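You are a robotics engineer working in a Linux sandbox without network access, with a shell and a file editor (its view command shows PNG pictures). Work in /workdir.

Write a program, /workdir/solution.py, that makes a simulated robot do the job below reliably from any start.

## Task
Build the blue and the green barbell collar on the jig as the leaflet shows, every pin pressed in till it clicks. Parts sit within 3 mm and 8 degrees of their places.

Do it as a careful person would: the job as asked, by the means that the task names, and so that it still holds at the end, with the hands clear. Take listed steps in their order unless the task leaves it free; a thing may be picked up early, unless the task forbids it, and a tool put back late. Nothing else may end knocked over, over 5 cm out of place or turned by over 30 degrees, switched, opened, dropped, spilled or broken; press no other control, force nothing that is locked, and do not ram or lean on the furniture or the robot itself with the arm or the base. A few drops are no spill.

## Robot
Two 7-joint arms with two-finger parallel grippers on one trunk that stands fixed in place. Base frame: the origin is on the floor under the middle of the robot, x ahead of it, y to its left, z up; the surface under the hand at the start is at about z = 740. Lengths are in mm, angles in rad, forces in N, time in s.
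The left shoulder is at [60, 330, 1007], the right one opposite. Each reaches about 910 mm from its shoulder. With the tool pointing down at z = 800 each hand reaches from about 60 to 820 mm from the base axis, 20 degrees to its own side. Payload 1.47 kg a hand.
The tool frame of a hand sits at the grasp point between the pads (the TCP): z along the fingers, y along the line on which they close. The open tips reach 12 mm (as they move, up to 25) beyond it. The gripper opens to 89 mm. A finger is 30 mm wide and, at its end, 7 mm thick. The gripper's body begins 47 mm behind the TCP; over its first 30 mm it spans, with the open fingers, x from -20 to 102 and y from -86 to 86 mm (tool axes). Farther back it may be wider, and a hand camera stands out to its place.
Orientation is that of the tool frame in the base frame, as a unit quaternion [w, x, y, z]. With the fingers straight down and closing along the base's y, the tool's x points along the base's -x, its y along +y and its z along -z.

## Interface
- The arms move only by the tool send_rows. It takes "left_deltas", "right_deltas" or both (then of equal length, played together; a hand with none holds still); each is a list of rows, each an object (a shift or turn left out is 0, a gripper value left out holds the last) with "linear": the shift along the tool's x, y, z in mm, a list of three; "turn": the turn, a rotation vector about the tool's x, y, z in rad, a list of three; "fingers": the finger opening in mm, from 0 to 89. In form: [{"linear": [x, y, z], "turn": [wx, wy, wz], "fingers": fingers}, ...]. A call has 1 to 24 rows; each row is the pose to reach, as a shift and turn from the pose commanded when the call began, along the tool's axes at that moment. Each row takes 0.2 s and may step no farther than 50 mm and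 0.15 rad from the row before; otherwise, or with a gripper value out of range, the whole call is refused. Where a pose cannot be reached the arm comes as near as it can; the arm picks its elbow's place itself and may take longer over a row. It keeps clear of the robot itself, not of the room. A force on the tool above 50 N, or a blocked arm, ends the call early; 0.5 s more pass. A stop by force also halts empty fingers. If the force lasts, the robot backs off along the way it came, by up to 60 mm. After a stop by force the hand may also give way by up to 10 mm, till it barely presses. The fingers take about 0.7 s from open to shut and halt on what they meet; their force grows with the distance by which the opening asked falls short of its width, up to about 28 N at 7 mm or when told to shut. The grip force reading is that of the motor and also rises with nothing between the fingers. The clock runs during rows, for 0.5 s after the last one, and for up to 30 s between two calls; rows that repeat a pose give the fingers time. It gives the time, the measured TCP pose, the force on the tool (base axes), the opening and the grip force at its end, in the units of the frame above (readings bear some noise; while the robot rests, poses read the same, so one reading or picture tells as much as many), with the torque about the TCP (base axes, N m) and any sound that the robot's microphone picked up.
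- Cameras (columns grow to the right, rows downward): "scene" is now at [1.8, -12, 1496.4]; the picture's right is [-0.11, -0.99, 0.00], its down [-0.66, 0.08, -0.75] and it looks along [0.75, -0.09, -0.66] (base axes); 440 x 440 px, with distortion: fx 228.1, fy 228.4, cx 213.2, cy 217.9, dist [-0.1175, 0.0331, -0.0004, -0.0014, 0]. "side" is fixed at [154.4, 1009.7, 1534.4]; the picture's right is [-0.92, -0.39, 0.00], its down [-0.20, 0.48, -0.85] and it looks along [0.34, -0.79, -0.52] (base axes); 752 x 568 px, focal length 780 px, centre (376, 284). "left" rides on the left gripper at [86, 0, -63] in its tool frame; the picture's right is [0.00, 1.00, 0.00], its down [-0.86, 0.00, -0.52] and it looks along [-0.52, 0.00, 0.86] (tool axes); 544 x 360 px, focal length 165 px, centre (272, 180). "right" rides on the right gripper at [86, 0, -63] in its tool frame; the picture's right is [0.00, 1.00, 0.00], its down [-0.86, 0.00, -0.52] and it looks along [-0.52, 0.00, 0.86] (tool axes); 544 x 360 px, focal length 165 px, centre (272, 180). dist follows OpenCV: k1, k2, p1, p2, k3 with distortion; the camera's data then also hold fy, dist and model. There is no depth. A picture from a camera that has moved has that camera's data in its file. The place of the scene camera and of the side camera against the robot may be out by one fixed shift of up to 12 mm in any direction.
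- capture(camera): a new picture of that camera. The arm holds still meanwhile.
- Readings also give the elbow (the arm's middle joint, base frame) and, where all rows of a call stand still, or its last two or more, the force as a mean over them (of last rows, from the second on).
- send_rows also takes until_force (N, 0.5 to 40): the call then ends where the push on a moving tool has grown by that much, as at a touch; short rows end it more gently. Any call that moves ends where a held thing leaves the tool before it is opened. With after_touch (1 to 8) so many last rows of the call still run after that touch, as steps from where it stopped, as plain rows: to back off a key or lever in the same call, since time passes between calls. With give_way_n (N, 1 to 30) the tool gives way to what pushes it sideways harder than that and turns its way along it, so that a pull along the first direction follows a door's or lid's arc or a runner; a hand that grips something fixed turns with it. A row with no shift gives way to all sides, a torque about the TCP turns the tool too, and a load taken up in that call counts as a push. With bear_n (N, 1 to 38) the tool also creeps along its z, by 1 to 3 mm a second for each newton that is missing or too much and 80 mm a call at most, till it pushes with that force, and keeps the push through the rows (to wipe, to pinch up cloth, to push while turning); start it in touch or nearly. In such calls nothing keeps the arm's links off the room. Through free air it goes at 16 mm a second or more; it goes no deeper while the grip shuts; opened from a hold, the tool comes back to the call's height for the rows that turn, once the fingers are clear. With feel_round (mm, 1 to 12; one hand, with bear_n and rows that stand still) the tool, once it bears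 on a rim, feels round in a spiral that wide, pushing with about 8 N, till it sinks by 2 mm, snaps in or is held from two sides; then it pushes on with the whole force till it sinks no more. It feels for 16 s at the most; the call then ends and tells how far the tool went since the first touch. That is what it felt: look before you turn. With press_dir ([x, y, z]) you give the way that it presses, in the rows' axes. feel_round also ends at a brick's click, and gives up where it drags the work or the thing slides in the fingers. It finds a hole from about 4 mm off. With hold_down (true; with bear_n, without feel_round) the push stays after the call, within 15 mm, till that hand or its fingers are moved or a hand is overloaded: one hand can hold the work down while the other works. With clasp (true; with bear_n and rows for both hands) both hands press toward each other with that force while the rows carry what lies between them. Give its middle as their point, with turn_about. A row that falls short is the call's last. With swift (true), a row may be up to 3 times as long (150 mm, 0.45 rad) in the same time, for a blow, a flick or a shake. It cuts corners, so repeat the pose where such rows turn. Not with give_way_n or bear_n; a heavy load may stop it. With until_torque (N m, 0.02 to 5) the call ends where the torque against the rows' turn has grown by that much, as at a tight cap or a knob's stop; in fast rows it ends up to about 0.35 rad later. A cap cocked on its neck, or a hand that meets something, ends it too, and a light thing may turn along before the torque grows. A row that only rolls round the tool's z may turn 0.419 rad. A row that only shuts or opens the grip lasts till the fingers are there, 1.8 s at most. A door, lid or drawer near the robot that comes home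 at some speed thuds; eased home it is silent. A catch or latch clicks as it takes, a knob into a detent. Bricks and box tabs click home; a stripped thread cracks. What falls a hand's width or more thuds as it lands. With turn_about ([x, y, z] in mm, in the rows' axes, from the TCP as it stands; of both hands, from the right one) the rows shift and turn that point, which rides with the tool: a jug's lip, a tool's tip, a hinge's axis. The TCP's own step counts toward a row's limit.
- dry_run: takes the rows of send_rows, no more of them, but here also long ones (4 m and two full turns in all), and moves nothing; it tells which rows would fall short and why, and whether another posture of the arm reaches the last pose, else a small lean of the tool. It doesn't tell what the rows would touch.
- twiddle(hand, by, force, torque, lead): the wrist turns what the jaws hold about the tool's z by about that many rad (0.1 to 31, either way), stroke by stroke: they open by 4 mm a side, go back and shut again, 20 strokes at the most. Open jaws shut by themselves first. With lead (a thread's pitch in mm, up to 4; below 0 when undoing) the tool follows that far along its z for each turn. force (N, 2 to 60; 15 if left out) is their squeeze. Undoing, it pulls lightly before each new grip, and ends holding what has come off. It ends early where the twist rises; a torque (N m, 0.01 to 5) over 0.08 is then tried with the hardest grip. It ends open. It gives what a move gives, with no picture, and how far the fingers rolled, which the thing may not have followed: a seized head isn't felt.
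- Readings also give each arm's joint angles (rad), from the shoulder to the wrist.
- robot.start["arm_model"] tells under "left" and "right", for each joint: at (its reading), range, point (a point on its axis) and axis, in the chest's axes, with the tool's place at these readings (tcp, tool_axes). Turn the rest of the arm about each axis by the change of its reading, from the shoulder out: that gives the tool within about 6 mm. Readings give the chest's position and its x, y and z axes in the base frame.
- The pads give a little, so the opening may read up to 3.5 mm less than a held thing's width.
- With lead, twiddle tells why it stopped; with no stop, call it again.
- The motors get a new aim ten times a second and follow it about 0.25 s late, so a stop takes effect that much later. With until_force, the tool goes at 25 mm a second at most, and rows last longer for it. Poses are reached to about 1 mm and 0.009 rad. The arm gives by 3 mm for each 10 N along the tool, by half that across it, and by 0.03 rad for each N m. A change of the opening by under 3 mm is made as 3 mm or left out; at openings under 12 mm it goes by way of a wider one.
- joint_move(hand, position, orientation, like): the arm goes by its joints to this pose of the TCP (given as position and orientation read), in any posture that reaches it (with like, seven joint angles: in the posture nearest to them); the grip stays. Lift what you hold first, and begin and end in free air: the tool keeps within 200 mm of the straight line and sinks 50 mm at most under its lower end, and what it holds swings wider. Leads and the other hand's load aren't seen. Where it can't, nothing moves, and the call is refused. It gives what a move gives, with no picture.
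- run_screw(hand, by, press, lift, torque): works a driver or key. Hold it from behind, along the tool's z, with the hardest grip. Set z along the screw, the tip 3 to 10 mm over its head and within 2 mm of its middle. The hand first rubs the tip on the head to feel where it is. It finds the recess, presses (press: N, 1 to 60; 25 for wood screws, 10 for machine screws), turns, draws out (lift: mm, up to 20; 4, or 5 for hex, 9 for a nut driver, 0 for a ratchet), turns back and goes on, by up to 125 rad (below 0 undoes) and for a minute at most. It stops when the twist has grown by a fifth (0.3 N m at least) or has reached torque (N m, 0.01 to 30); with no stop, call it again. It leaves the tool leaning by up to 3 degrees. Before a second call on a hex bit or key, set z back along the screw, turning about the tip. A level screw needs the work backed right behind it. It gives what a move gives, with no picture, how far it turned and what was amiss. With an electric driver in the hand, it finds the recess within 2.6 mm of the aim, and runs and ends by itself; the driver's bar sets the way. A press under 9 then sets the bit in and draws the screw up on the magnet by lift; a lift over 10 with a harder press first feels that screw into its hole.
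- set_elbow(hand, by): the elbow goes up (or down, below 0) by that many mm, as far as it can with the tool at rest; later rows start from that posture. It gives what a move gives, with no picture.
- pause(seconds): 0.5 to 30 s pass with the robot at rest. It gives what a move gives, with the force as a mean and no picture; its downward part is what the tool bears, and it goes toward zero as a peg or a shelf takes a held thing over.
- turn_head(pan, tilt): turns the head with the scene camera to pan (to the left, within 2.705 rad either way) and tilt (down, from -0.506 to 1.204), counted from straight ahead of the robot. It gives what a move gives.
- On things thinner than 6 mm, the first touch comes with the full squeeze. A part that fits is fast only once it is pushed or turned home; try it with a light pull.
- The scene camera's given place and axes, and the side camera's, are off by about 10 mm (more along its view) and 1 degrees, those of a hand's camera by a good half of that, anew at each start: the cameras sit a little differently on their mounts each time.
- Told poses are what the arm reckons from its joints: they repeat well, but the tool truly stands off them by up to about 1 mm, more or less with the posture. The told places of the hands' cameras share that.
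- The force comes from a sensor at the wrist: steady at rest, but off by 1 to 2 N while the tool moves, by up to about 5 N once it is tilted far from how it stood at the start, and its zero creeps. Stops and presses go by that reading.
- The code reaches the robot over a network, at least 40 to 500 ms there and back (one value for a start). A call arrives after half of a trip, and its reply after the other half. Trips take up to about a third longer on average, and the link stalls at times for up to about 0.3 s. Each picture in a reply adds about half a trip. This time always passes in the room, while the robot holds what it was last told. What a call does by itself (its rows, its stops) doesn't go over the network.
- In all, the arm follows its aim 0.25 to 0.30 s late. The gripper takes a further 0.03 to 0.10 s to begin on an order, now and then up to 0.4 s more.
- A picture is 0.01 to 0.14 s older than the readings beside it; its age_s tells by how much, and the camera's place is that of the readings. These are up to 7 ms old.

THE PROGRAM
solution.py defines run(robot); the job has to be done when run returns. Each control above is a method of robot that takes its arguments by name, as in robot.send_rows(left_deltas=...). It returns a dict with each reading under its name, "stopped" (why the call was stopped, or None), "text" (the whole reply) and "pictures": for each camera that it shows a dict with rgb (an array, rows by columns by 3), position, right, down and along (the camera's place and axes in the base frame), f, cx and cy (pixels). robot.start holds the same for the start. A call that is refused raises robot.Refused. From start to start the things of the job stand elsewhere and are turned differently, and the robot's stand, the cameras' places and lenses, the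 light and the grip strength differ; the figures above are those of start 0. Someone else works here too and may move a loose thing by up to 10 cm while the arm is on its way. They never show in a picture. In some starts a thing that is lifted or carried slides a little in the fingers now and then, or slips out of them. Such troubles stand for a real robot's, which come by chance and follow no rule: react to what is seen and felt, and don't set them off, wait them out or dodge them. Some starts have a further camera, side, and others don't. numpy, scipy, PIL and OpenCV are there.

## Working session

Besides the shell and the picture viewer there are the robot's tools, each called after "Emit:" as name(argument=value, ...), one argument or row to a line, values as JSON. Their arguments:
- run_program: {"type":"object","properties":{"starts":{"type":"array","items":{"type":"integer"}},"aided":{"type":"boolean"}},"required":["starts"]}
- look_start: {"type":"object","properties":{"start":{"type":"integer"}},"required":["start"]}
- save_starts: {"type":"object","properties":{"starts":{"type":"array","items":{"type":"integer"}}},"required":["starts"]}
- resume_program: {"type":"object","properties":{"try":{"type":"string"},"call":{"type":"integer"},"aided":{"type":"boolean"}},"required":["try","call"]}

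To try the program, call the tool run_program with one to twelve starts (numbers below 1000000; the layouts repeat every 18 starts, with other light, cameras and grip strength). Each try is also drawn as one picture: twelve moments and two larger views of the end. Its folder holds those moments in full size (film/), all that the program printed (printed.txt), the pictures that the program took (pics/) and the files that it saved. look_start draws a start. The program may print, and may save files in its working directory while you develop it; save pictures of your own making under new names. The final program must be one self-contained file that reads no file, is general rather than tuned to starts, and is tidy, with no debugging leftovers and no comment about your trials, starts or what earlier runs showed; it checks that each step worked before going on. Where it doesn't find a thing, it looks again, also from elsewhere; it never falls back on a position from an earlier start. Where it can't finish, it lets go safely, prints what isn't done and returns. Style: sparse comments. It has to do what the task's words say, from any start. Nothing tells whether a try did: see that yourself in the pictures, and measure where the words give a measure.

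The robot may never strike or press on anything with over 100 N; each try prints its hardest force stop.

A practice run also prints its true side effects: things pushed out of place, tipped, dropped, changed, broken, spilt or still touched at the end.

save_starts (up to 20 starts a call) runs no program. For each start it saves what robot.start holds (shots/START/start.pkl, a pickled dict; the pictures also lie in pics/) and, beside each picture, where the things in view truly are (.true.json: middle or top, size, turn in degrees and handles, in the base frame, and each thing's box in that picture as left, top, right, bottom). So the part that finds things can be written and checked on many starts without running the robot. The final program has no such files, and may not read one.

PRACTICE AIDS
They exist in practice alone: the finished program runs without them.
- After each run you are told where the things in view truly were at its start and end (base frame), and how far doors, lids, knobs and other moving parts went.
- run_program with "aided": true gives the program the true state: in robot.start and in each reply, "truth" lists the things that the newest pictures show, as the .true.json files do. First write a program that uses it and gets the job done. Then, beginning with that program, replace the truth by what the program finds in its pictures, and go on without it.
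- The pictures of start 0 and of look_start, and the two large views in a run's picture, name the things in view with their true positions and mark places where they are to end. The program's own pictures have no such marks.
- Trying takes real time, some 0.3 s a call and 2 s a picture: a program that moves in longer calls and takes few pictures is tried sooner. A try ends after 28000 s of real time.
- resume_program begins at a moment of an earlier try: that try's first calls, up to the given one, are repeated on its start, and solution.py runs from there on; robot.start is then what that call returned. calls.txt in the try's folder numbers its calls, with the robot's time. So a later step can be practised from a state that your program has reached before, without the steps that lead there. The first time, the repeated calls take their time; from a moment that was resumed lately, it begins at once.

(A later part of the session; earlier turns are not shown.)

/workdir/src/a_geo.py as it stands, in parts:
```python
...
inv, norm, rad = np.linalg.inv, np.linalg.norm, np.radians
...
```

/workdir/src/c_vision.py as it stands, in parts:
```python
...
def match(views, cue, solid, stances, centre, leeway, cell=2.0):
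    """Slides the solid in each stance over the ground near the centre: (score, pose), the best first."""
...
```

```bash
cd /workdir; cat > dev/sum.sh <<'EOF'
#!/bin/bash
for d in /workdir/runs/$1_*; do f=$d/log.txt; echo "$(basename $d) setb $(grep -c SETBACK $f) lost $(grep -c LOST $f) sweep $(grep -c SWEEP $f) clicks $(grep -c 'pressed .* 1$' $f) $(grep 'END real' $f | cut -c1-60) $(grep PRINT $f | cut -c1-100)"; done
EOF
chmod +x dev/sum.sh; dev/sum.sh 021; sort -k4 -n /tmp/mem.txt | tail -2; tail -25 runs/021_start15/log.txt | cut -c1-200; tail -25 runs/021_start17/log.txt | cut -c1-200
```

```text
021_start12 setb 3 lost 2 sweep 5 clicks 6 2276 #1522 END real 1611.03 rss 351 
021_start13 setb 2 lost 0 sweep 3 clicks 6 2025 #1500 END real 1509.24 rss 352 
021_start14 setb 9 lost 0 sweep 19 clicks 5 7616 #4790 END real 4979.67 rss 350 7604 #4786 PRINT Stopped: no part for it is in sight and in reach. Not done: pin of the green lever 
021_start15 setb 1 lost 0 sweep 0 clicks 0  357 #261 END real 246.58 rss 350  357 #261 PRINT FAILED TypeError("can't multiply sequence by non-int of type 'numpy.bool'")
021_start16 setb 4 lost 1 sweep 2 clicks 6 2189 #1567 END real 1590.48 rss 348 
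021_start17 setb 6 lost 1 sweep 1 clicks 6 2457 #1416 END real 1668.61 rss 350 2457 #1416 PRINT FAILED TypeError("can't multiply sequence by non-int of type 'numpy.bool'")
021_start3 setb 3 lost 0 sweep 4 clicks 6 2142 #1423 END real 1500.36 rss 347 
021_start5 setb 9 lost 0 sweep 5 clicks 6 2386 #1574 END real 1725.5 rss 350 
021_start6 setb 4 lost 0 sweep 4 clicks 6 1996 #1554 END real 1446.39 rss 348 
021_start9 setb 16 lost 0 sweep 19 clicks 5 7877 #5275 END real 5496.81 rss 350 7866 #5271 PRINT Stopped: no part for it is in sight and in reach. Not done: pin of the green lever 
03:34:48 Mem: 3984 2928 548 13 739 1056 44
03:35:18 Mem: 3984 2938 535 13 743 1046 44
    ~~~~~~~~~~~~~^^
  File "solution.py", line 2179, in build
    self.carry_out(parts)
    ~~~~~~~~~~~~~~^^^^^^^
  File "solution.py", line 2170, in carry_out
    self.step(task)
    ~~~~~~~~~^^^^^^
  File "solution.py", line 2261, in _step
    return _co(self, task, clearing)
  File "solution.py", line 2155, in step
    self.fetch(task, self.find(task), 0)
                     ~~~~~~~~~^^^^^^
  File "solution.py", line 1727, in find
    if thing := self.nearest_part(task, lambda place: count_near(place, self.tries, 8) < 3 + 3 * round_, .04 * round_):
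                ~~~~~~~~~~~~~~~~~^^^^^^^^^^^^^^^^^^^^^^^^^^^^^^^^^^^^^^^^^^^^^^^^^^^^^^^^^^^^^^^^^^^^^^^^^^^^^^^^^^^^^
  File "solution.py", line 1719, in nearest_part
    self.close_up(hints[0], task, doubt)
    ~~~~~~~~~~~~~^^^^^^^^^^^^^^^^^^^^^^^
  File "solution.py", line 1687, in close_up
    hints += [middle] * (worth > .25 and count_near(middle, self.looks) < 1 + bool(thing))
             ~~~~~~~~~^~~~~~~~~~~~~~~~~~~~~~~~~~~~~~~~~~~~~~~~~~~~~~~~~~~~~~~~~~~~~~~~~~~~
TypeError: can't multiply sequence by non-int of type 'numpy.bool'

 357 #261 PRINT FAILED TypeError("can't multiply sequence by non-int of type 'numpy.bool'")
 357 #261 END real 246.58 rss 350
    ~~~~~~~~~~~~~^^
  File "solution.py", line 2183, in build
    self.carry_out(self.tasks)
    ~~~~~~~~~~~~~~^^^^^^^^^^^^
  File "solution.py", line 2170, in carry_out
    self.step(task)
    ~~~~~~~~~^^^^^^
  File "solution.py", line 2261, in _step
    return _co(self, task, clearing)
  File "solution.py", line 2155, in step
    self.fetch(task, self.find(task), 0)
                     ~~~~~~~~~^^^^^^
  File "solution.py", line 1727, in find
    if thing := self.nearest_part(task, lambda place: count_near(place, self.tries, 8) < 3 + 3 * round_, .04 * round_):
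                ~~~~~~~~~~~~~~~~~^^^^^^^^^^^^^^^^^^^^^^^^^^^^^^^^^^^^^^^^^^^^^^^^^^^^^^^^^^^^^^^^^^^^^^^^^^^^^^^^^^^^^
  File "solution.py", line 1719, in nearest_part
    self.close_up(hints[0], task, doubt)
    ~~~~~~~~~~~~~^^^^^^^^^^^^^^^^^^^^^^^
  File "solution.py", line 1687, in close_up
    hints += [middle] * (worth > .25 and count_near(middle, self.looks) < 1 + bool(thing))
             ~~~~~~~~~^~~~~~~~~~~~~~~~~~~~~~~~~~~~~~~~~~~~~~~~~~~~~~~~~~~~~~~~~~~~~~~~~~~~
TypeError: can't multiply sequence by non-int of type 'numpy.bool'

2457 #1416 PRINT FAILED TypeError("can't multiply sequence by non-int of type 'numpy.bool'")
2457 #1416 END real 1668.61 rss 350
```

```bash
cd /workdir && grep -n "\] \* \|hints\['steel'\] \* \|drawn \* " src/* | grep -v "np\.\(r_\|c_\)\[.*\] \* [a-z]*$" | cut -c1-210; cat dev/lg.sh; grep -n "TASK\|SETBACK\|SWEEP\|swept" runs/021_start14/log.txt | cut -c1-150 | sed -n 1,75p
```

```text
src/b_shapes.py:108:                poses.append(shift(-planes[k, 3] * Z) @ turn(swing(down, -Z)))
src/b_shapes.py:160:              prism(disc(KNUCKLES[0] * mirror, 8.4), 20.4, TOP), prism(lug * mirror, 0, 19.3)]
src/b_shapes.py:161:    marks = [(disc(KNUCKLES[0] * mirror, 3.1), TOP)]
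src/c_vision.py:116:            rays = start[near, None] + towards[near, None] * RAY[:, None]
src/c_vision.py:126:        return points[keep], pixels, unit(ahead - pixels)[:, ::-1] * (1, -1)
src/c_vision.py:138:        line = pixels[:, None] + normals[:, None] * way[:, None]
src/c_vision.py:139:        aside = .7 * normals[:, None, ::-1] * (1, -1)
src/d_arm.py:13:    return shift(stance[:3]) @ turn((stance[3], stance[4], 0)) @ turn(stance[5] * Z) @ DOWN
src/d_arm.py:136:        poses += poses[-1:] * rest
src/d_arm.py:186:        self.link.call('send_rows', **{f'{self.side}_deltas': [{'fingers': float(np.clip(opening, 0, 89))}] * 2})
src/e_room.py:58:            ends = [start] + drawn * bool(back) + [end]
src/f_bench.py:177:        bases, cells, total, places = [self.jig, self.rack] * raised, square(self.spot(0, 0), 450, 2), 0, []
src/g_plan.py:187:    return sum(8 * np.exp(-(norm((tool - pose)[:3] * (30, 30, 30, 1)) / 18) ** 2) for who, pose in failures if who is arm)
src/g_plan.py:215:                   for opening in grip.width + np.array([16, 12, 8] + [26, 38] * int(abs(tool[2, 1]) > .15)))
src/h_scout.py:67:        gaps = [arm.gap] + [fingers] * (fingers is not None)
src/h_scout.py:197:                hints[:0] = [pin.middle] * int(norm((pin.middle - spot)[:2]) > 18)
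src/h_scout.py:206:            hints += [middle] * (worth > .25 and count_near(middle, self.looks) < 1 + bool(thing))
src/h_scout.py:224:        known = bench.hints['steel'] * nearby
src/i_job.py:32:            bench.hints[thing.colour] += [thing.middle] * (thing.colour not in KINDS)
src/i_job.py:143:        gap, back = arm.grip(arm.width + 14), -unit(pose[:3, 2] * (1, 1, 0))
src/i_job.py:204:        across = unit(arm.pose[:3, 1] * (1, 1, 0))
src/i_job.py:376:        self.tries += [thing.middle] * 2
#!/bin/bash
# lg.sh RUN [from-time] [to-time] : the log without the routine lines
awk -v a=${2:-0} -v b=${3:-99999} '{ if ($1+0>=a && $1+0<=b && $2 ~ /^#/) print }' /workdir/runs/$1*/log.txt | grep -v "${X:-  push\|mount\|patch.*(\|   support\|   descend}" | sed 's/np.float64//g; s/  */ /g; s/\[ /[/g; s/ \]/]/g; s/array//g' | cut -c1-${W:-170}
25: 197 #131 TASK -1 pin of the blue lever real 139 rss 350
26: 197 #131 TASK 0 hinge jaw of the blue collar real 139 rss 350
35: 251 #169 TASK 1 hinge jaw of the green collar real 178 rss 350
44: 295 #203 TASK 2 catch jaw of the blue collar real 207 rss 350
55: 342 #239 TASK 3 catch jaw of the green collar real 241 rss 350
64: 394 #275 TASK 4 lever jaw of the blue collar real 279 rss 350
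74: 449 #313 TASK 5 lever jaw of the green collar real 319 rss 350
84: 510 #356 TASK 6 lever of the blue collar real 359 rss 350
95: 555 #389 TASK 7 lever of the green collar real 391 rss 350
115: 700 #502 TASK 8 pin of the blue lever real 478 rss 350
152: 851 #608 TASK 9 pin of the blue catch jaw real 593 rss 350
155: 869 #622 SWEEP left 10.45 [  0.5 200.    0. ] lean 0.0
157: 893 #634 swept 200.0 0.0 S39
184: 992 #706 TASK 10 pin of the blue lever jaw real 692 rss 350
214:1105 #781 TASK 11 pin of the green lever real 783 rss 350
217:1125 #795 SWEEP left 11.2 [135.3  35.9   0. ] lean 0.0
219:1146 #809 swept 140.0 128.84 S54
222:1165 #823 SWEEP left 10.75 [131.5  34.8   0. ] lean 0.0
224:1186 #838 swept 136.0 122.66 S57
260:1316 #938 TASK 12 pin of the green catch jaw real 938 rss 350
274:1407 #988 SETBACK no grip reaches its part
282:1453 #1011 SWEEP left 16.51 [ 18.4 -69.6   0. ] lean 12.0
284:1475 #1025 swept 72.0 -0.99 S86
289:1517 #1051 SETBACK no grip reaches its part
305:1612 #1106 SWEEP right 10.97 [  -0.3 -116.     0. ] lean 12.0
307:1644 #1122 swept 116.0 -0.4 S105
325:1768 #1199 SWEEP right 16.12 [  30.7 -116.     0. ] lean 24.0
327:1795 #1212 swept 120.0 91.28 S122
340:1887 #1268 SWEEP left 10.37 [ 0.2 56.   0. ] lean 0.0
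342:1911 #1283 swept 56.0 7.3 S134
371:2003 #1350 TASK 13 pin of the green lever jaw real 1439 rss 350
374:2019 #1360 SETBACK no grip reaches its part
384:2060 #1388 SWEEP right 20.85 [ -0.1 -48.    0. ] lean 24.0
386:2087 #1401 swept 48.0 -0.8 S150
397:2145 #1434 SWEEP left 15.4 [ 18.4 -69.6   0. ] lean 0.0
399:2170 #1450 swept 72.0 0.26 S161
406:2228 #1486 SETBACK no grip reaches its part
422:2321 #1539 SWEEP right 15.92 [ -0.1 -48.    0. ] lean 0.0
424:2350 #1555 swept 48.0 0.1 S182
441:2463 #1624 SWEEP right 12.18 [ -29.3 -108.1    0. ] lean 12.0
443:2496 #1640 swept 112.0 0.49 S198
450:2540 #1671 SETBACK no grip reaches its part
465:2728 #1794 SWEEP right 16.24 [ 54.1 -14.6   0. ] lean 0.0
467:2748 #1806 swept 56.0 -0.55 S216
470:2760 #1816 SETBACK no grip reaches its part
488:2926 #1908 SETBACK no grip reaches its part
508:3172 #2073 SWEEP right 15.56 [ 54.1 -14.6   0. ] lean 0.0
510:3194 #2087 swept 56.0 0.29 S252
515:3220 #2111 SWEEP right 15.04 [-150.8  -40.     0. ] lean 12.0
517:3246 #2125 swept 156.0 0.53 S257
546:3589 #2331 SWEEP left 12.33 [ -30.3 -112.     0. ] lean 12.0
548:3615 #2346 swept 116.0 0.15 S284
578:3945 #2547 SWEEP left 14.82 [ 18.4 -69.6   0. ] lean 0.0
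580:3968 #2561 swept 72.0 0.01 S312
606:4280 #2756 SETBACK no grip reaches its part
652:4836 #3106 SETBACK no grip reaches its part
702:5458 #3481 SWEEP left 12.89 [  -0.3 -108.     0. ] lean 24.0
704:5481 #3495 swept 108.0 -0.1 S424
768:6156 #3912 SWEEP right 16.31 [ 18.4 -69.6   0. ] lean 0.0
770:6186 #3927 swept 72.0 -0.04 S485
852:7007 #4415 SWEEP right 16.54 [  30.7 -116.     0. ] lean 24.0
854:7028 #4429 swept 120.0 103.46 S564
```

```bash
cd /workdir && W=190 dev/lg.sh 021_start14 1105 1190; W=190 dev/lg.sh 021_start14 1316 1800 | head -70; cat dev/show.py
```

```text
1105 #781 pressed 0.27 1
1105 #781 TASK 11 pin of the green lever real 783 rss 350
1125 #793 pin [408. 203.5 744.] [(0.91), (1.29), (0.47)] [412.9 201.4 745.5] S52 1
1125 #793 pin [408. 203.5 744.] [(0.42), (0.41), (-0.19)] [389.4 205.7 745.5] S53 1
1125 #795 SWEEP left 11.2 [135.3 35.9 0.] lean 0.0
1146 #809 swept 140.0 128.84 S54
1165 #821 pin [414.9 202. 745.5] [(1.35), (0.93), (0.5)] [420. 201.7 745.5] S55 1
1165 #821 pin [414.9 202. 745.5] [(0.4), (0.24), (-0.47)] [395. 205.9 745.5] S56 1
1165 #823 SWEEP left 10.75 [131.5 34.8 0.] lean 0.0
1186 #838 swept 136.0 122.66 S57
1316 #938 pressed 0.68 1
1316 #938 TASK 12 pin of the green catch jaw real 938 rss 350
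1330 #947 pin [560. 167.5 752.3] [(0.15), (-0.96), (0.21)] [566.6 194.1 745.5] S66 1
1330 #947 pin [560. 167.5 752.3] [(0.41), (0.37), (0.31)] [537. 172.1 753.6] S67 2
1330 #947 pin [560. 167.5 752.3] [(0.42), (0.37), (0.33)] [566.9 134.9 786.3] S68 32
1356 #960 pin [608. -84.5 752.3] [(0.46), (0.73), (0.87)] [573.4 -104.5 745.5] S69 1
1356 #960 pin [608. -84.5 752.3] [(0.92), (0.67), (0.72)] [575.6 -100.5 753.3] S70 1
1356 #960 pin [608. -84.5 752.3] [(0.96), (1.04), (0.82)] [574.2 -102.2 750.3] S71 32
1372 #970 pin [720. -204.5 744.] [(0.64), (0.48), (0.55)] [746.5 -193.1 745.5] S72 1
1372 #970 pin [720. -204.5 744.] [(0.48), (0.55), (0.33)] [692.3 -176.1 761.8] S73 32
1390 #979 pin [506.5 -35.4 753.6] [(0.22), (0.23), (0.12)] [482.7 -50.7 745.5] S74 1
1390 #979 pin [506.5 -35.4 753.6] [(0.95), (0.81), (0.81)] [505.2 -35. 753.3] S75 2
1390 #979 pin [506.5 -35.4 753.6] [(0.91), (0.83), (0.86)] [504.9 -31.4 762.1] S76 32
1407 #988 pin [574.2 -102.2 750.3] [(1.48), (1.23), (1.01)] [573. -100.4 745.5] S77 1
1407 #988 pin [574.2 -102.2 750.3] [(0.26), (0.48), (0.08)] [607.5 -109.6 745.5] S78 1
1407 #988 SETBACK no grip reaches its part
1422 #997 pin [505.2 -35. 753.3] [(0.26), (0.24), (0.24)] [482.7 -63.2 745.5] S79 1
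1422 #997 pin [505.2 -35. 753.3] [(0.93), (0.84), (0.84)] [505.6 -35.1 753.3] S80 2
1422 #997 pin [505.2 -35. 753.3] [(0.7), (0.88), (0.53)] [507.2 -31.7 761.2] S81 32
1436 #1005 pin [505.6 -35.1 753.3] [(0.24), (0.22), (-0.04)] [490.2 -23. 745.5] S82 1
1436 #1005 pin [505.6 -35.1 753.3] [(0.9), (0.67), (0.77)] [505.8 -36.5 753.5] S83 2
1436 #1005 pin [505.6 -35.1 753.3] [(1.22), (0.75), (0.88)] [507.7 -31.5 767.1] S84 32
1436 #1005 pin [505.6 -35.1 753.3] [(0.24), (0.22), (-0.04)] [490.2 -23. 745.5] S85 1
1453 #1011 SWEEP left 16.51 [18.4 -69.6 0.] lean 12.0
1475 #1025 swept 72.0 -0.99 S86
1496 #1038 pin [524.1 -93.3 767.1] [(-0.14), (0.07), (0.07)] [537.9 -93.5 745.5] S87 1
1496 #1038 pin [524.1 -93.3 767.1] [(0.36), (0.34), (0.39)] [541.3 -92.4 753.5] S88 1
1496 #1038 pin [524.1 -93.3 767.1] [(0.47), (0.43), (0.36)] [520.8 -92.7 752.2] S89 8
1517 #1051 glints [(0.63, ([448., -102., 744.])), (0.55, ([460., 190., 744.])), (0.48, ([466., 162., 744.])), (0.43, ([658., 148., 744.])), (0.4, ([686., -18., 744.])), (0.35, ([456., -34., 
1517 #1051 SETBACK no grip reaches its part
1533 #1060 pin [508. -28.5 752.3] [(0.26), (0.23), (-0.76)] [482.4 -25.8 745.5] S90 1
1533 #1060 pin [508. -28.5 752.3] [(0.97), (0.87), (0.87)] [506.5 -35.4 753.8] S91 2
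1533 #1060 pin [508. -28.5 752.3] [(0.87), (0.79), (0.91)] [501.9 -23.6 766.5] S92 32
1551 #1069 pin [448. -102.5 744.] [(0.52), (-0.3), (-0.3)] [440.9 -107.1 745.5] S93 1
1551 #1069 pin [448. -102.5 744.] [(0.44), (0.51), (0.38)] [430.9 -93.5 780.5] S94 1
1551 #1069 pin [448. -102.5 744.] [(0.75), (0.74), (0.46)] [432.3 -99.3 763.2] S95 24
1575 #1081 pin [506. 109.5 752.3] [(0.2), (0.22), (-0.04)] [476.6 81.1 745.5] S96 1
1575 #1081 pin [506. 109.5 752.3] [(0.79), (0.7), (0.66)] [501.5 112.4 753.5] S97 2
1575 #1081 pin [506. 109.5 752.3] [(0.64), (0.71), (0.6)] [507.9 102.2 759.5] S98 32
1601 #1094 pin [584. -76.5 752.3] [(1.22), (0.93), (0.37)] [572.7 -102.2 745.5] S99 1
1601 #1094 pin [584. -76.5 752.3] [(0.38), (0.38), (-0.43)] [610.2 -110.1 745.5] S100 1
1612 #1104 pin [506.5 -35.4 753.8] [(0.22), (0.16), (-0.7)] [482.6 -27.4 745.5] S101 1
1612 #1104 pin [506.5 -35.4 753.8] [(0.94), (0.67), (0.59)] [505.6 -37.4 753.5] S102 2
1612 #1104 pin [506.5 -35.4 753.8] [(1.21), (1.01), (0.94)] [508. -32.4 768.8] S103 32
1612 #1104 pin [506.5 -35.4 753.8] [(0.22), (-0.7), (-0.7)] [482.6 -27.4 745.5] S104 1
1612 #1106 SWEEP right 10.97 [-0.3 -116. 0.] lean 12.0
1644 #1122 swept 116.0 -0.4 S105
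1658 #1132 pin [507.7 -139.8 768.8] [(0.32), (0.41), (0.18)] [510.9 -112.5 745.5] S106 1
1676 #1144 glints [(0.68, ([446., -100., 744.])), (0.5, ([466., 166., 744.])), (0.39, ([684., -142., 744.])), (0.38, ([864., -262., 744.])), (0.37, ([398., -96., 744.])), (0.36, ([714., -204
1693 #1154 pin [446. -100.5 744.] [(0.05), (0.57), (-0.02)] [423.3 -100.3 745.5] S107 1
1693 #1154 pin [446. -100.5 744.] [(0.51), (0.5), (0.37)] [421.5 -93.3 780.7] S108 1
1693 #1154 pin [446. -100.5 744.] [(0.65), (0.71), (0.57)] [425. -100.6 761.1] S109 24
1709 #1163 pin [508. -28.5 752.3] [(0.27), (0.24), (-0.97)] [481.5 -34.3 745.5] S110 1
1709 #1163 pin [508. -28.5 752.3] [(0.81), (0.93), (0.93)] [505.3 -34.6 753.4] S111 2
1709 #1163 pin [508. -28.5 752.3] [(0.84), (0.89), (0.58)] [502.1 -30.8 765.8] S112 32
1734 #1175 pin [506. 107.5 752.3] [(0.3), (0.2), (0.3)] [472.2 81.9 745.5] S113 1
1734 #1175 pin [506. 107.5 752.3] [(0.77), (0.65), (0.39)] [497.7 119. 753.5] S114 2
1734 #1175 pin [506. 107.5 752.3] [(0.71), (0.68), (0.58)] [507.9 102.4 761.2] S115 32
1758 #1188 pin [588. -80.5 752.3] [(1.24), (1.06), (0.83)] [572.9 -102.2 745.5] S116 1
1758 #1188 pin [588. -80.5 752.3] [(0.42), (0.41), (-0.34)] [608.9 -110.2 745.5] S117 1
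1768 #1197 pin [505.3 -34.6 753.4] [(0.23), (0.22), (-0.7)] [480.2 -41.8 745.5] S118 1
1768 #1197 pin [505.3 -34.6 753.4] [(0.87), (0.65), (0.65)] [505.8 -37.5 753.5] S119 2
1768 #1197 pin [505.3 -34.6 753.4] [(1.24), (1.11), (0.91)] [507.5 -31.7 767.8] S120 32
1768 #1197 pin [505.3 -34.6 753.4] [(0.23), (0.22), (-0.7)] [480.2 -41.8 745.5] S121 1
1768 #1199 SWEEP right 16.12 [30.7 -116. 0.] lean 24.0
1795 #1212 swept 120.0 91.28 S122
# python dev/show.py RUNDIR sel [crop] ; sel = comma list of S numbers, ranges a-b or tags
exec(open('/workdir/dev/lib.py').read())
d=glob.glob('/workdir/runs/'+sys.argv[1]+'*')[0]; b,V,out=load_run(d); S=out['shows']; crop=int(sys.argv[3]) if len(sys.argv)>3 else 400; zoom=float(sys.argv[4]) if len(sys.argv)>4 else 2; ks=[]
for w in sys.argv[2].split(','):
    ks+=[k for k,s in enumerate(S) if s[3]==w] if w.isalpha() else list(range(int(w.split('-')[0]),int(w.split('-')[-1])+1))
ims=[]
for k in ks:
    n,slip,T,tag=S[k]; v=V[n]; v.slip=slip; T=[Thing(*t) for t in T]
    im=overlay(v,T if not os.environ.get('BARE') else [],zoom,crop or None,at=T[0].middle).copy(); cv2.putText(im,'S%d %s %s'%(k,tag,T[0].kind),(3,14),0,.5,(255,0,255),1); ims.append(im)
sheet(ims,max(1,min(len(ims),1600//ims[0].shape[1])),'/workdir/v/a.png')
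```

View /workdir/runs/021_start14/film.png

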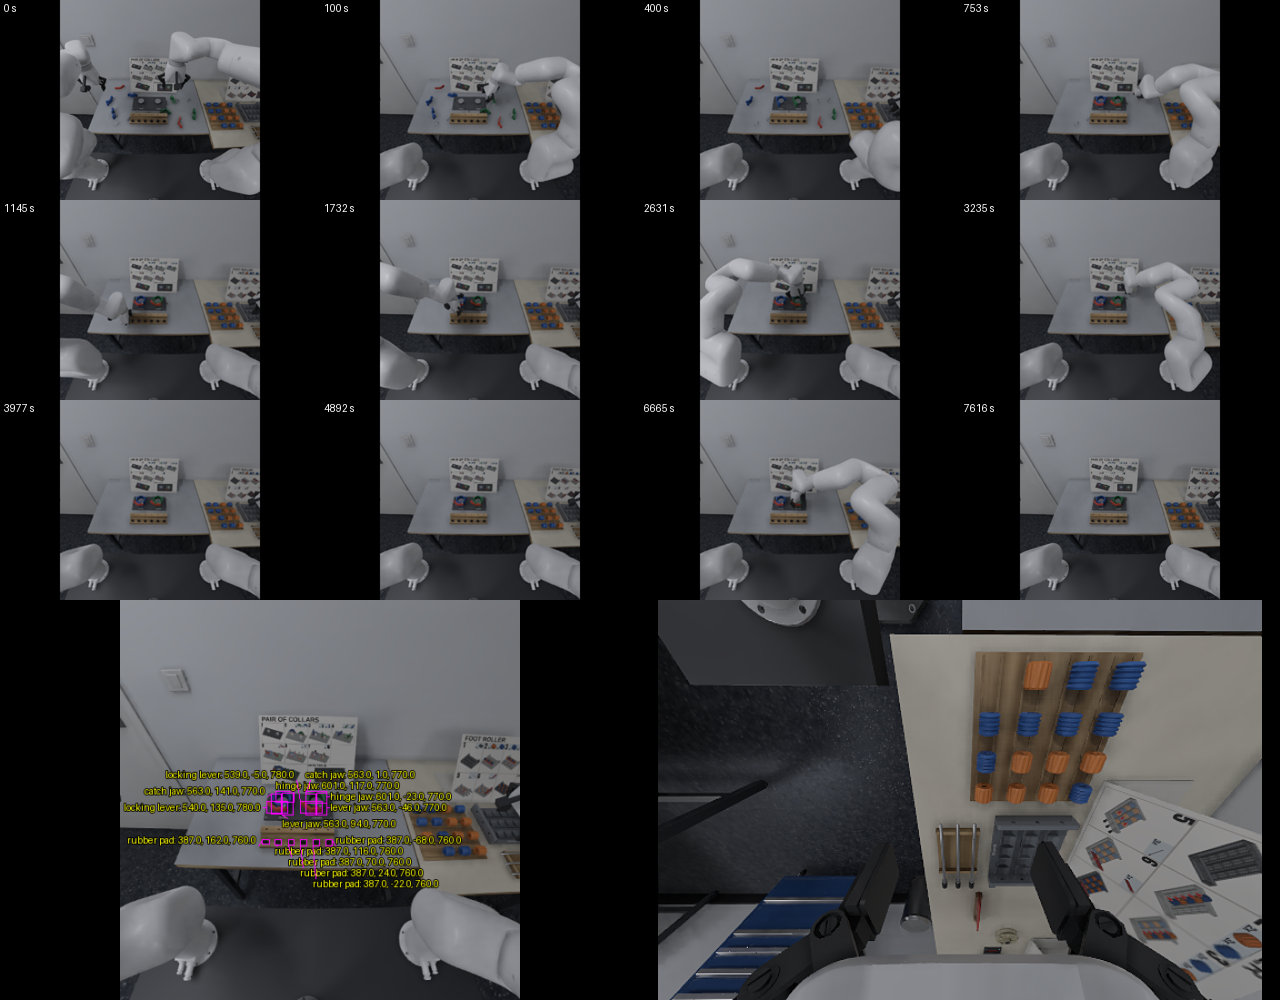

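```bash
cd /workdir && grep -n "TASK 1[0-9]\|TASK -1\|TASK [089] \|SETBACK\|SWEEP\|swept\|PLAN pin" runs/021_start9/log.txt | cut -c1-130 | sed -n 1,42p; python - <<'EOF'
import re,collections,numpy as np
for s in (9,14):
    C=collections.OrderedDict()
    for l in open(f'/workdir/runs/021_start{s}/log.txt'):
        m=re.match(r' *(\d+) #\d+ pin \[(.*?)\] \[(.*?)\] \[(.*)\] S(\d+) (\d+)',l)
        if not m: continue
        w=max(float(x) for x in re.findall(r'\((-?[\d.]+)\)',m[3]))-.12*(m[6]!='1'); p=np.array(m[4].split(),float)
        if w>.85:
            k=next((k for k in C if np.linalg.norm(np.array(k)-p)<9),tuple(p.round().tolist())); C.setdefault(k,[]).append((int(m[1]),round(w,2),int(m[5])))
    print(s)
    for k,v in C.items(): print(k,len(v),v[:2],max(x[1] for x in v))
EOF
```

```text
25: 176 #127 TASK -1 pin of the blue lever real 136 rss 350
28: 199 #142 SWEEP right 24.69 [  -0. -180.    0.] lean 24.0
30: 212 #151 SETBACK the fingers met something on the way down
33: 222 #163 SWEEP right 25.0 [  -0. -100.    0.] lean 24.0
35: 241 #172 SETBACK the fingers met something on the way down
38: 256 #185 SWEEP right 25.5 [ -9.3 -34.8   0. ] lean 24.0
40: 280 #201 swept 36.0 0.61 S6
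45: 300 #221 SWEEP right 25.39 [ -9.3 -34.8   0. ] lean 24.0
47: 322 #234 swept 36.0 0.97 S11
52: 352 #259 SWEEP left 25.13 [  -0. -100.    0.] lean 24.0
54: 370 #271 SETBACK the fingers met something on the way down
55: 372 #272 TASK 0 hinge jaw of the blue collar real 263 rss 350
65: 416 #305 SETBACK it does not go down into its place
88: 536 #399 SETBACK it does not go down into its place
150: 912 #689 TASK 8 pin of the blue lever real 629 rss 350
153: 932 #702 SWEEP right 10.28 [  -0. -108.    0.] lean 0.0
155: 952 #715 swept 108.0 -0.3 S46
162: 978 #738 PLAN pin of the blue lever right 5.2 True opening 27.8 lean 47.0 37.0
166: 994 #750 SETBACK the fingers met something on the way down
173:1019 #773 PLAN pin of the blue lever right 6.05 True opening 27.8 lean 32.0 52.0
177:1034 #782 SETBACK the fingers met something on the way down
184:1064 #806 PLAN pin of the blue lever right 10.73 False opening 27.8 lean 20.0 20.0
188:1082 #817 SETBACK the fingers met something on the way down
198:1124 #851 SWEEP right 9.21 [104.3 -28.    0. ] lean 0.0
200:1148 #863 swept 108.0 0.12 S77
203:1170 #880 PLAN pin of the blue lever left 1.88 True opening 27.8 lean 42.0 42.0
229:1236 #930 TASK 9 pin of the blue catch jaw real 857 rss 350
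232:1254 #944 PLAN pin of the blue catch jaw right 3.78 True opening 19.8 lean 47.0 37.0
255:1324 #994 TASK 10 pin of the blue lever jaw real 934 rss 350
265:1394 #1039 PLAN pin of the blue lever jaw left 6.45 False opening 27.8 lean 24.0 24.0
274:1442 #1075 PLAN pin of the blue lever jaw left 1.98 True opening 27.8 lean 52.0 32.0
302:1511 #1127 TASK 11 pin of the green lever real 1086 rss 350
305:1524 #1138 PLAN pin of the green lever left 9.82 False opening 21.7 lean 0.0 0.0
318:1574 #1174 PLAN pin of the green lever left 1.0 True opening 27.8 lean 47.0 37.0
345:1639 #1224 TASK 12 pin of the green catch jaw real 1187 rss 350
356:1709 #1264 SETBACK no grip reaches its part
368:1780 #1308 PLAN pin of the green catch jaw left 6.4 False opening 27.8 lean 24.0 24.0
378:1830 #1345 PLAN pin of the green catch jaw left 1.35 True opening 27.8 lean 28.0 56.0
407:1914 #1403 TASK 13 pin of the green lever jaw real 1406 rss 350
408:1914 #1403 SETBACK no grip reaches its part
421:1964 #1437 SWEEP right 10.07 [  -0. -112.    0.] lean 0.0
423:1994 #1453 swept 112.0 -0.5 S148
9
(746.0, -21.0, 746.0) 8 [(190, 1.24, 0), (222, 1.53, 2)] 1.53
(746.0, -57.0, 746.0) 1 [(300, 0.86, 10)] 0.86
(573.0, -83.0, 746.0) 1 [(932, 1.3, 44)] 1.3
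(569.0, -169.0, 746.0) 9 [(965, 1.35, 47), (978, 1.26, 51)] 1.5
(593.0, -150.0, 746.0) 7 [(965, 0.94, 48), (978, 1.54, 50)] 1.58
(595.0, -161.0, 746.0) 3 [(1007, 0.99, 55), (1052, 1.03, 62)] 1.08
(669.0, -196.0, 746.0) 1 [(1162, 1.43, 78)] 1.43
(717.0, 335.0, 746.0) 1 [(1382, 0.92, 92)] 0.92
(607.0, 194.0, 746.0) 1 [(1394, 1.12, 93)] 1.12
(538.0, 216.0, 746.0) 1 [(1442, 1.19, 97)] 1.19
(454.0, 25.0, 746.0) 1 [(1524, 1.35, 101)] 1.35
(518.0, 216.0, 746.0) 1 [(1574, 1.09, 105)] 1.09
(811.0, -187.0, 746.0) 18 [(1724, 0.93, 119), (2324, 0.93, 178)] 0.96
(811.0, -167.0, 746.0) 4 [(1740, 0.87, 122), (3180, 0.87, 283)] 0.95
(726.0, 329.0, 746.0) 1 [(1780, 0.95, 128)] 0.95
(536.0, 337.0, 746.0) 1 [(1830, 1.34, 132)] 1.34
(811.0, -144.0, 746.0) 6 [(1924, 0.93, 136), (2016, 0.9, 150)] 0.93
(606.0, -86.0, 763.0) 15 [(1964, 1.06, 146), (2369, 0.95, 187)] 1.19
(605.0, -86.0, 754.0) 3 [(2427, 0.92, 191), (2471, 0.95, 201)] 0.95
(811.0, -203.0, 746.0) 3 [(2542, 0.87, 208), (3137, 0.87, 275)] 0.89
(882.0, -208.0, 746.0) 1 [(3727, 0.89, 349)] 0.89
(811.0, 12.0, 746.0) 3 [(7192, 0.91, 683), (7241, 0.93, 695)] 1.05
(811.0, -22.0, 746.0) 1 [(7241, 0.98, 693)] 0.98
(811.0, -31.0, 746.0) 1 [(7247, 1.04, 697)] 1.04
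(811.0, -48.0, 746.0) 1 [(7247, 1.04, 698)] 1.04
(811.0, 2.0, 746.0) 1 [(7284, 0.86, 704)] 0.86
14
(506.0, -35.0, 754.0) 9 [(715, 0.88, 27), (2046, 0.86, 144)] 0.93
(603.0, -204.0, 746.0) 1 [(731, 1.39, 29)] 1.39
(538.0, -192.0, 746.0) 1 [(782, 1.4, 33)] 1.4
(478.0, 56.0, 746.0) 1 [(859, 1.0, 37)] 1.0
(377.0, 284.0, 746.0) 1 [(921, 1.28, 41)] 1.28
(612.0, -294.0, 746.0) 1 [(1033, 1.21, 48)] 1.21
(413.0, 201.0, 746.0) 2 [(1125, 1.29, 52), (1165, 1.35, 55)] 1.35
(429.0, 204.0, 746.0) 1 [(1200, 1.21, 58)] 1.21
(519.0, 266.0, 746.0) 1 [(1246, 1.51, 62)] 1.51
(573.0, -104.0, 746.0) 10 [(1356, 0.87, 69), (1356, 0.92, 70)] 1.56
(508.0, -32.0, 767.0) 10 [(1436, 1.1, 84), (1612, 1.09, 103)] 1.18
(459.0, 183.0, 746.0) 1 [(1887, 1.21, 132)] 1.21
(448.0, 212.0, 746.0) 1 [(1925, 1.21, 135)] 1.21
(607.0, -101.0, 746.0) 18 [(2760, 1.3, 217), (2807, 1.4, 222)] 1.4
(632.0, -99.0, 746.0) 2 [(3209, 1.42, 253), (3220, 1.5, 255)] 1.5
(709.0, -171.0, 746.0) 1 [(4653, 0.92, 364)] 0.92
```

```bash
cd /workdir && X="  push\|mount\|patch.*(\|   support" W=190 dev/lg.sh 021_start9 176 372; python dev/show.py 021_start9 0,2,6,8,11,12 500 3
```

```text
 176 #127 TASK -1 pin of the blue lever real 136 rss 350
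 190 #136 pin [747.4 -28.6 744.1] [(1.24), (1.22), (0.73)] [746.4 -21.4 745.6] S0 1
 190 #136 pin [747.4 -28.6 744.1] [(0.48), (0.17), (0.42)] [760.8 -32.4 745.6] S1 1
 199 #142 SWEEP right 24.69 [-0. -180. 0.] lean 24.0
 212 #151 descend [0.1 -0.2 3.6]
 212 #151 SETBACK the fingers met something on the way down
 222 #161 pin [746.4 -21.4 745.6] [(1.53), (1.45), (0.88)] [747. -21.3 745.6] S2 1
 222 #161 pin [746.4 -21.4 745.6] [(0.84), (0.62), (-0.13)] [745.3 -51.6 745.6] S3 1
 222 #163 SWEEP right 25.0 [-0. -100. 0.] lean 24.0
 241 #172 descend [0.9 -0.2 2.2]
 241 #172 SETBACK the fingers met something on the way down
 256 #183 pin [747. -21.3 745.6] [(1.46), (1.32), (0.85)] [747. -21. 745.6] S4 1
 256 #183 pin [747. -21.3 745.6] [(0.81), (0.72), (0.46)] [745.7 -51.2 745.6] S5 1
 256 #185 SWEEP right 25.5 [-9.3 -34.8 0.] lean 24.0
 277 #198 descend [-0.4 0.6 -2.7]
 280 #201 swept 36.0 0.61 S6
 291 #211 pin [740.2 -46.5 745.6] [(1.34), (1.17), (0.82)] [747.4 -25.7 745.6] S7 1
 291 #211 pin [740.2 -46.5 745.6] [(0.73), (-0.47), (0.16)] [744.5 -56.1 745.6] S8 1
 300 #219 pin [747.4 -25.7 745.6] [(1.5), (1.22), (0.93)] [747.5 -25.9 745.6] S9 1
 300 #219 pin [747.4 -25.7 745.6] [(0.86), (0.68), (-0.04)] [745.6 -57.4 745.6] S10 1
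 300 #221 SWEEP right 25.39 [-9.3 -34.8 0.] lean 24.0
 319 #231 descend [-0.2 -0.1 -2.7]
 322 #234 swept 36.0 0.97 S11
 334 #245 pin [740.8 -51. 745.6] [(1.33), (1.2), (0.82)] [748.5 -26.7 745.6] S12 1
 334 #245 pin [740.8 -51. 745.6] [(0.72), (-0.04), (0.18)] [745.1 -58.1 745.6] S13 1
 342 #253 pin [748.5 -26.7 745.6] [(1.49), (1.35), (0.91)] [748.4 -26.6 745.6] S14 1
 342 #253 pin [748.5 -26.7 745.6] [(0.56), (0.51), (0.51)] [743.2 4.1 745.6] S15 1
 352 #259 SWEEP left 25.13 [-0. -100. 0.] lean 24.0
 370 #271 descend [1. 0. 3.6]
 370 #271 SETBACK the fingers met something on the way down
 372 #272 TASK 0 hinge jaw of the blue collar real 263 rss 350
 372 #274 PLAN hinge jaw of the blue collar left 6.74 True opening 23.33 lean 21.0 21.0
```

View /workdir/v/a.png

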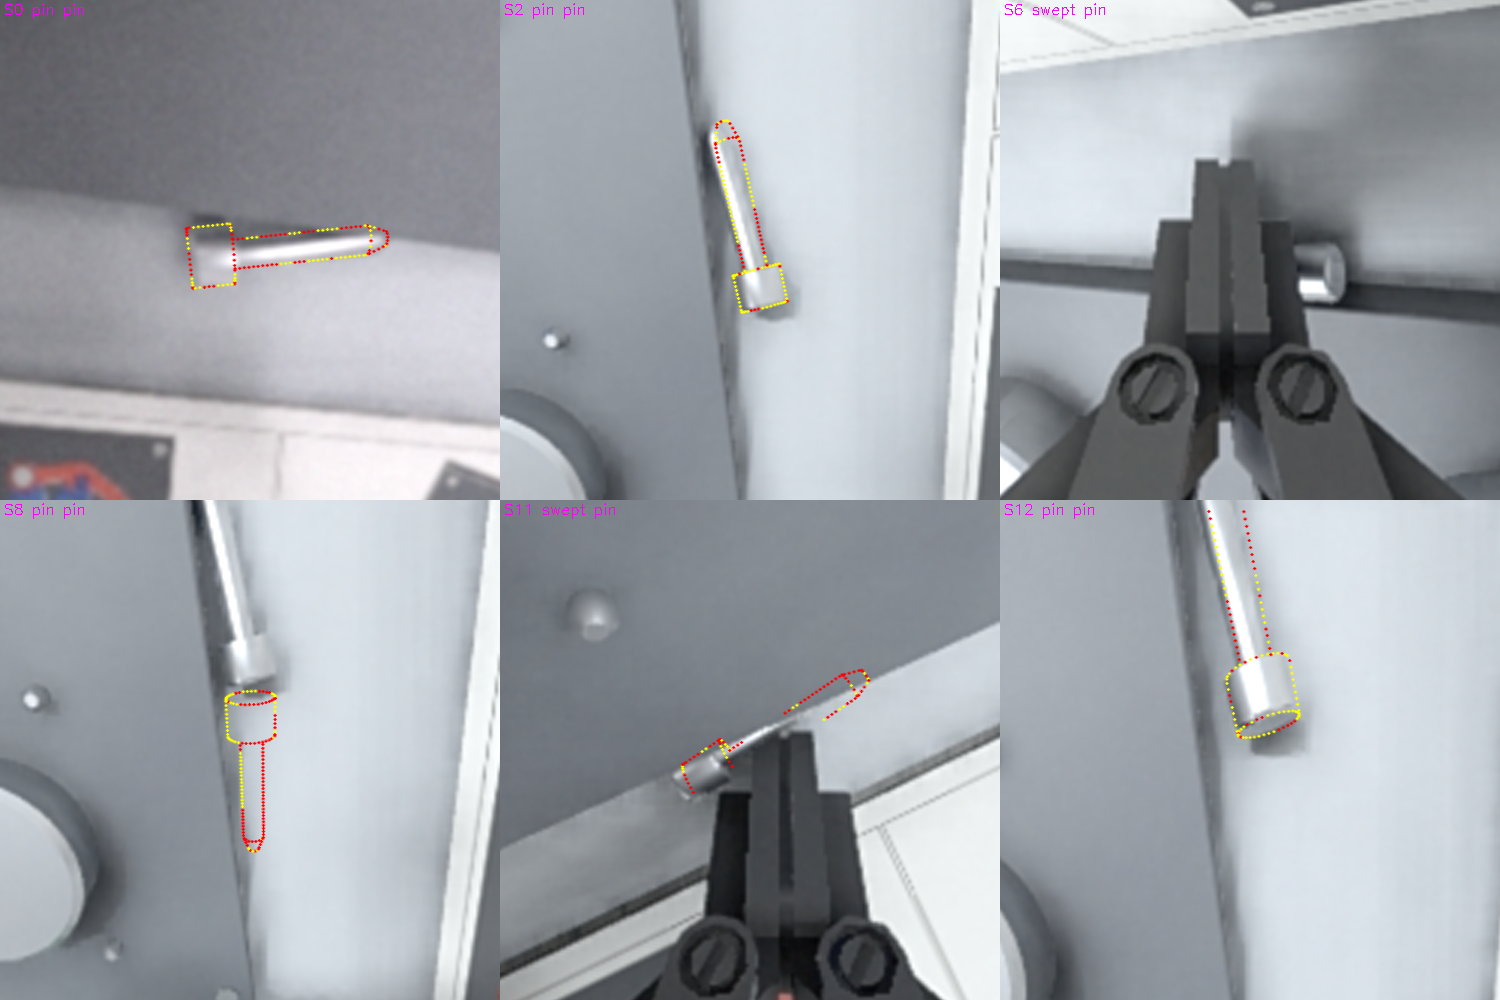

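```bash
cd /workdir && cat dev/pinplans.py; python dev/show.py 021_start14 77,84,216,217,253,257 500 3
```

```text
exec(open('/workdir/dev/plans.py').read().split("if __name__")[0])
from multiprocessing import Pool
def built(n,npins=3,empty=False):
    b,arms=truth_bench(n); b.jig.pose=shift((740+PLATE-b.jig.pose[2,3])*Z)@b.jig.pose; b.rack.pose[2,3]=740; b.leaflet.pose[2,3]=740
    T=list_tasks(b.jig); b.loose=[t for t in b.loose if t.kind=='pad' or empty]
    for t in b.loose: t.pose[2,3]=740
    for task in T[:(8+npins)*(not empty)]: b.fitted.append(Thing(task.kind,task.colour,task.goals[0]))
    return b,arms,T[8+npins]
def lie(b,x,y,yaw):
    p=b.jig.pose@flat(0,0,-PLATE,rad(yaw))@RESTS['pin'][0]; return shift((b.spot(x,y)-moved(p,SOLIDS['pin'].middle))*(1,1,0))@p
def clear(b,pose): return b.relief().above(moved(pose,SOLIDS['pin'].skin),0)>-.5
def choose(P,misses):
    plan=P.plan(misses)
    if plan is None or plan.cost>9:
        sw=P.sweep()
        if sw and (plan is None or sw.cost<plan.cost): return sw
    return plan
def trial(a):
    n,zone,seed=a; rng=np.random.default_rng(seed); early=zone=='behind'
    b,arms,task=built(n,seed%6,early)
    for _ in range(300):
        x,y,yaw={'behind':(rng.uniform(-150,150),rng.choice([67.5,rng.uniform(68,115)]),0),'late':(rng.uniform(-150,150),rng.choice([67.5,rng.uniform(68,115)]),0),'gap':(rng.uniform(-140,140),rng.uniform(-125,-80),0),'front':(rng.uniform(-150,150),rng.uniform(-250,-204),0),
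          'side':(rng.choice([-1,1])*rng.uniform(143,180),rng.uniform(-200,70),0),'far':(rng.choice([-1,1])*rng.uniform(200,385),rng.uniform(60,165),0),'any':(rng.uniform(-390,390),rng.uniform(-250,100),0)}[zone]
        pose=lie(b,x,y,rng.uniform(0,360) if y!=67.5 else rng.choice([0,180])+rng.uniform(-8,8))
        if clear(b,pose): break
    else: return None
    pin=Thing('pin','steel',pose); out='%d J%d,%d (%d,%d,%d)'%(n,*b.jig.pose[:2,3],x,y,bearing((inv(b.jig.pose)@pose)[:3,2])); t0=time.time()
    for k in range(6):
        q=moved(inv(b.jig.pose),pin.middle)
        if early and not (abs(q[0])<175 and q[1]>50): early=False; b,arms,task=built(n,seed%6)
        b.loose.append(pin); p=choose(Planner(b,arms,task,pin,[]),np.inf if early else 0); b.loose.remove(pin)
        if p is None and early: early=False; b,arms,task=built(n,seed%6); out+=' wait'; continue
        if p is None: return zone,9,out+' NONE at %d,%d'%(q[0],q[1])
        if isinstance(p,Sweep):
            out+=' sw%d:%.0f'%(norm(p.way),p.cost); pin.pose=shift(p.way-9*unit(p.way))@pin.pose; q=moved(inv(b.jig.pose),pin.middle); pose=lie(b,*q[:2],rng.uniform(0,360))
            if b.relief().above(moved(pose,SOLIDS['pin'].skin),6)>-.5: pin.pose=pose
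        else:
            out+=' %s%.0f'%('F' if p.final else 's',p.cost); pin.pose=p.goal
            if p.final: return zone,k+1,out+' t%d'%(time.time()-t0)
    return zone,8,out+' LOOP'
if __name__=='__main__':
    zones=sys.argv[1].split(','); R=[r for r in Pool(int(os.cpu_count())).map(trial,[(n,z,n+18*k+100*i) for i,z in enumerate(zones) for k in range(int(sys.argv[2])) for n in range(18)],1) if r]
    for z in zones:
        print(z,np.bincount([r[1] for r in R if r[0]==z],minlength=10)[1:])
        for r in R:
            if r[0]==z and r[1]>int(sys.argv[3]): print('   ',r[2])
```

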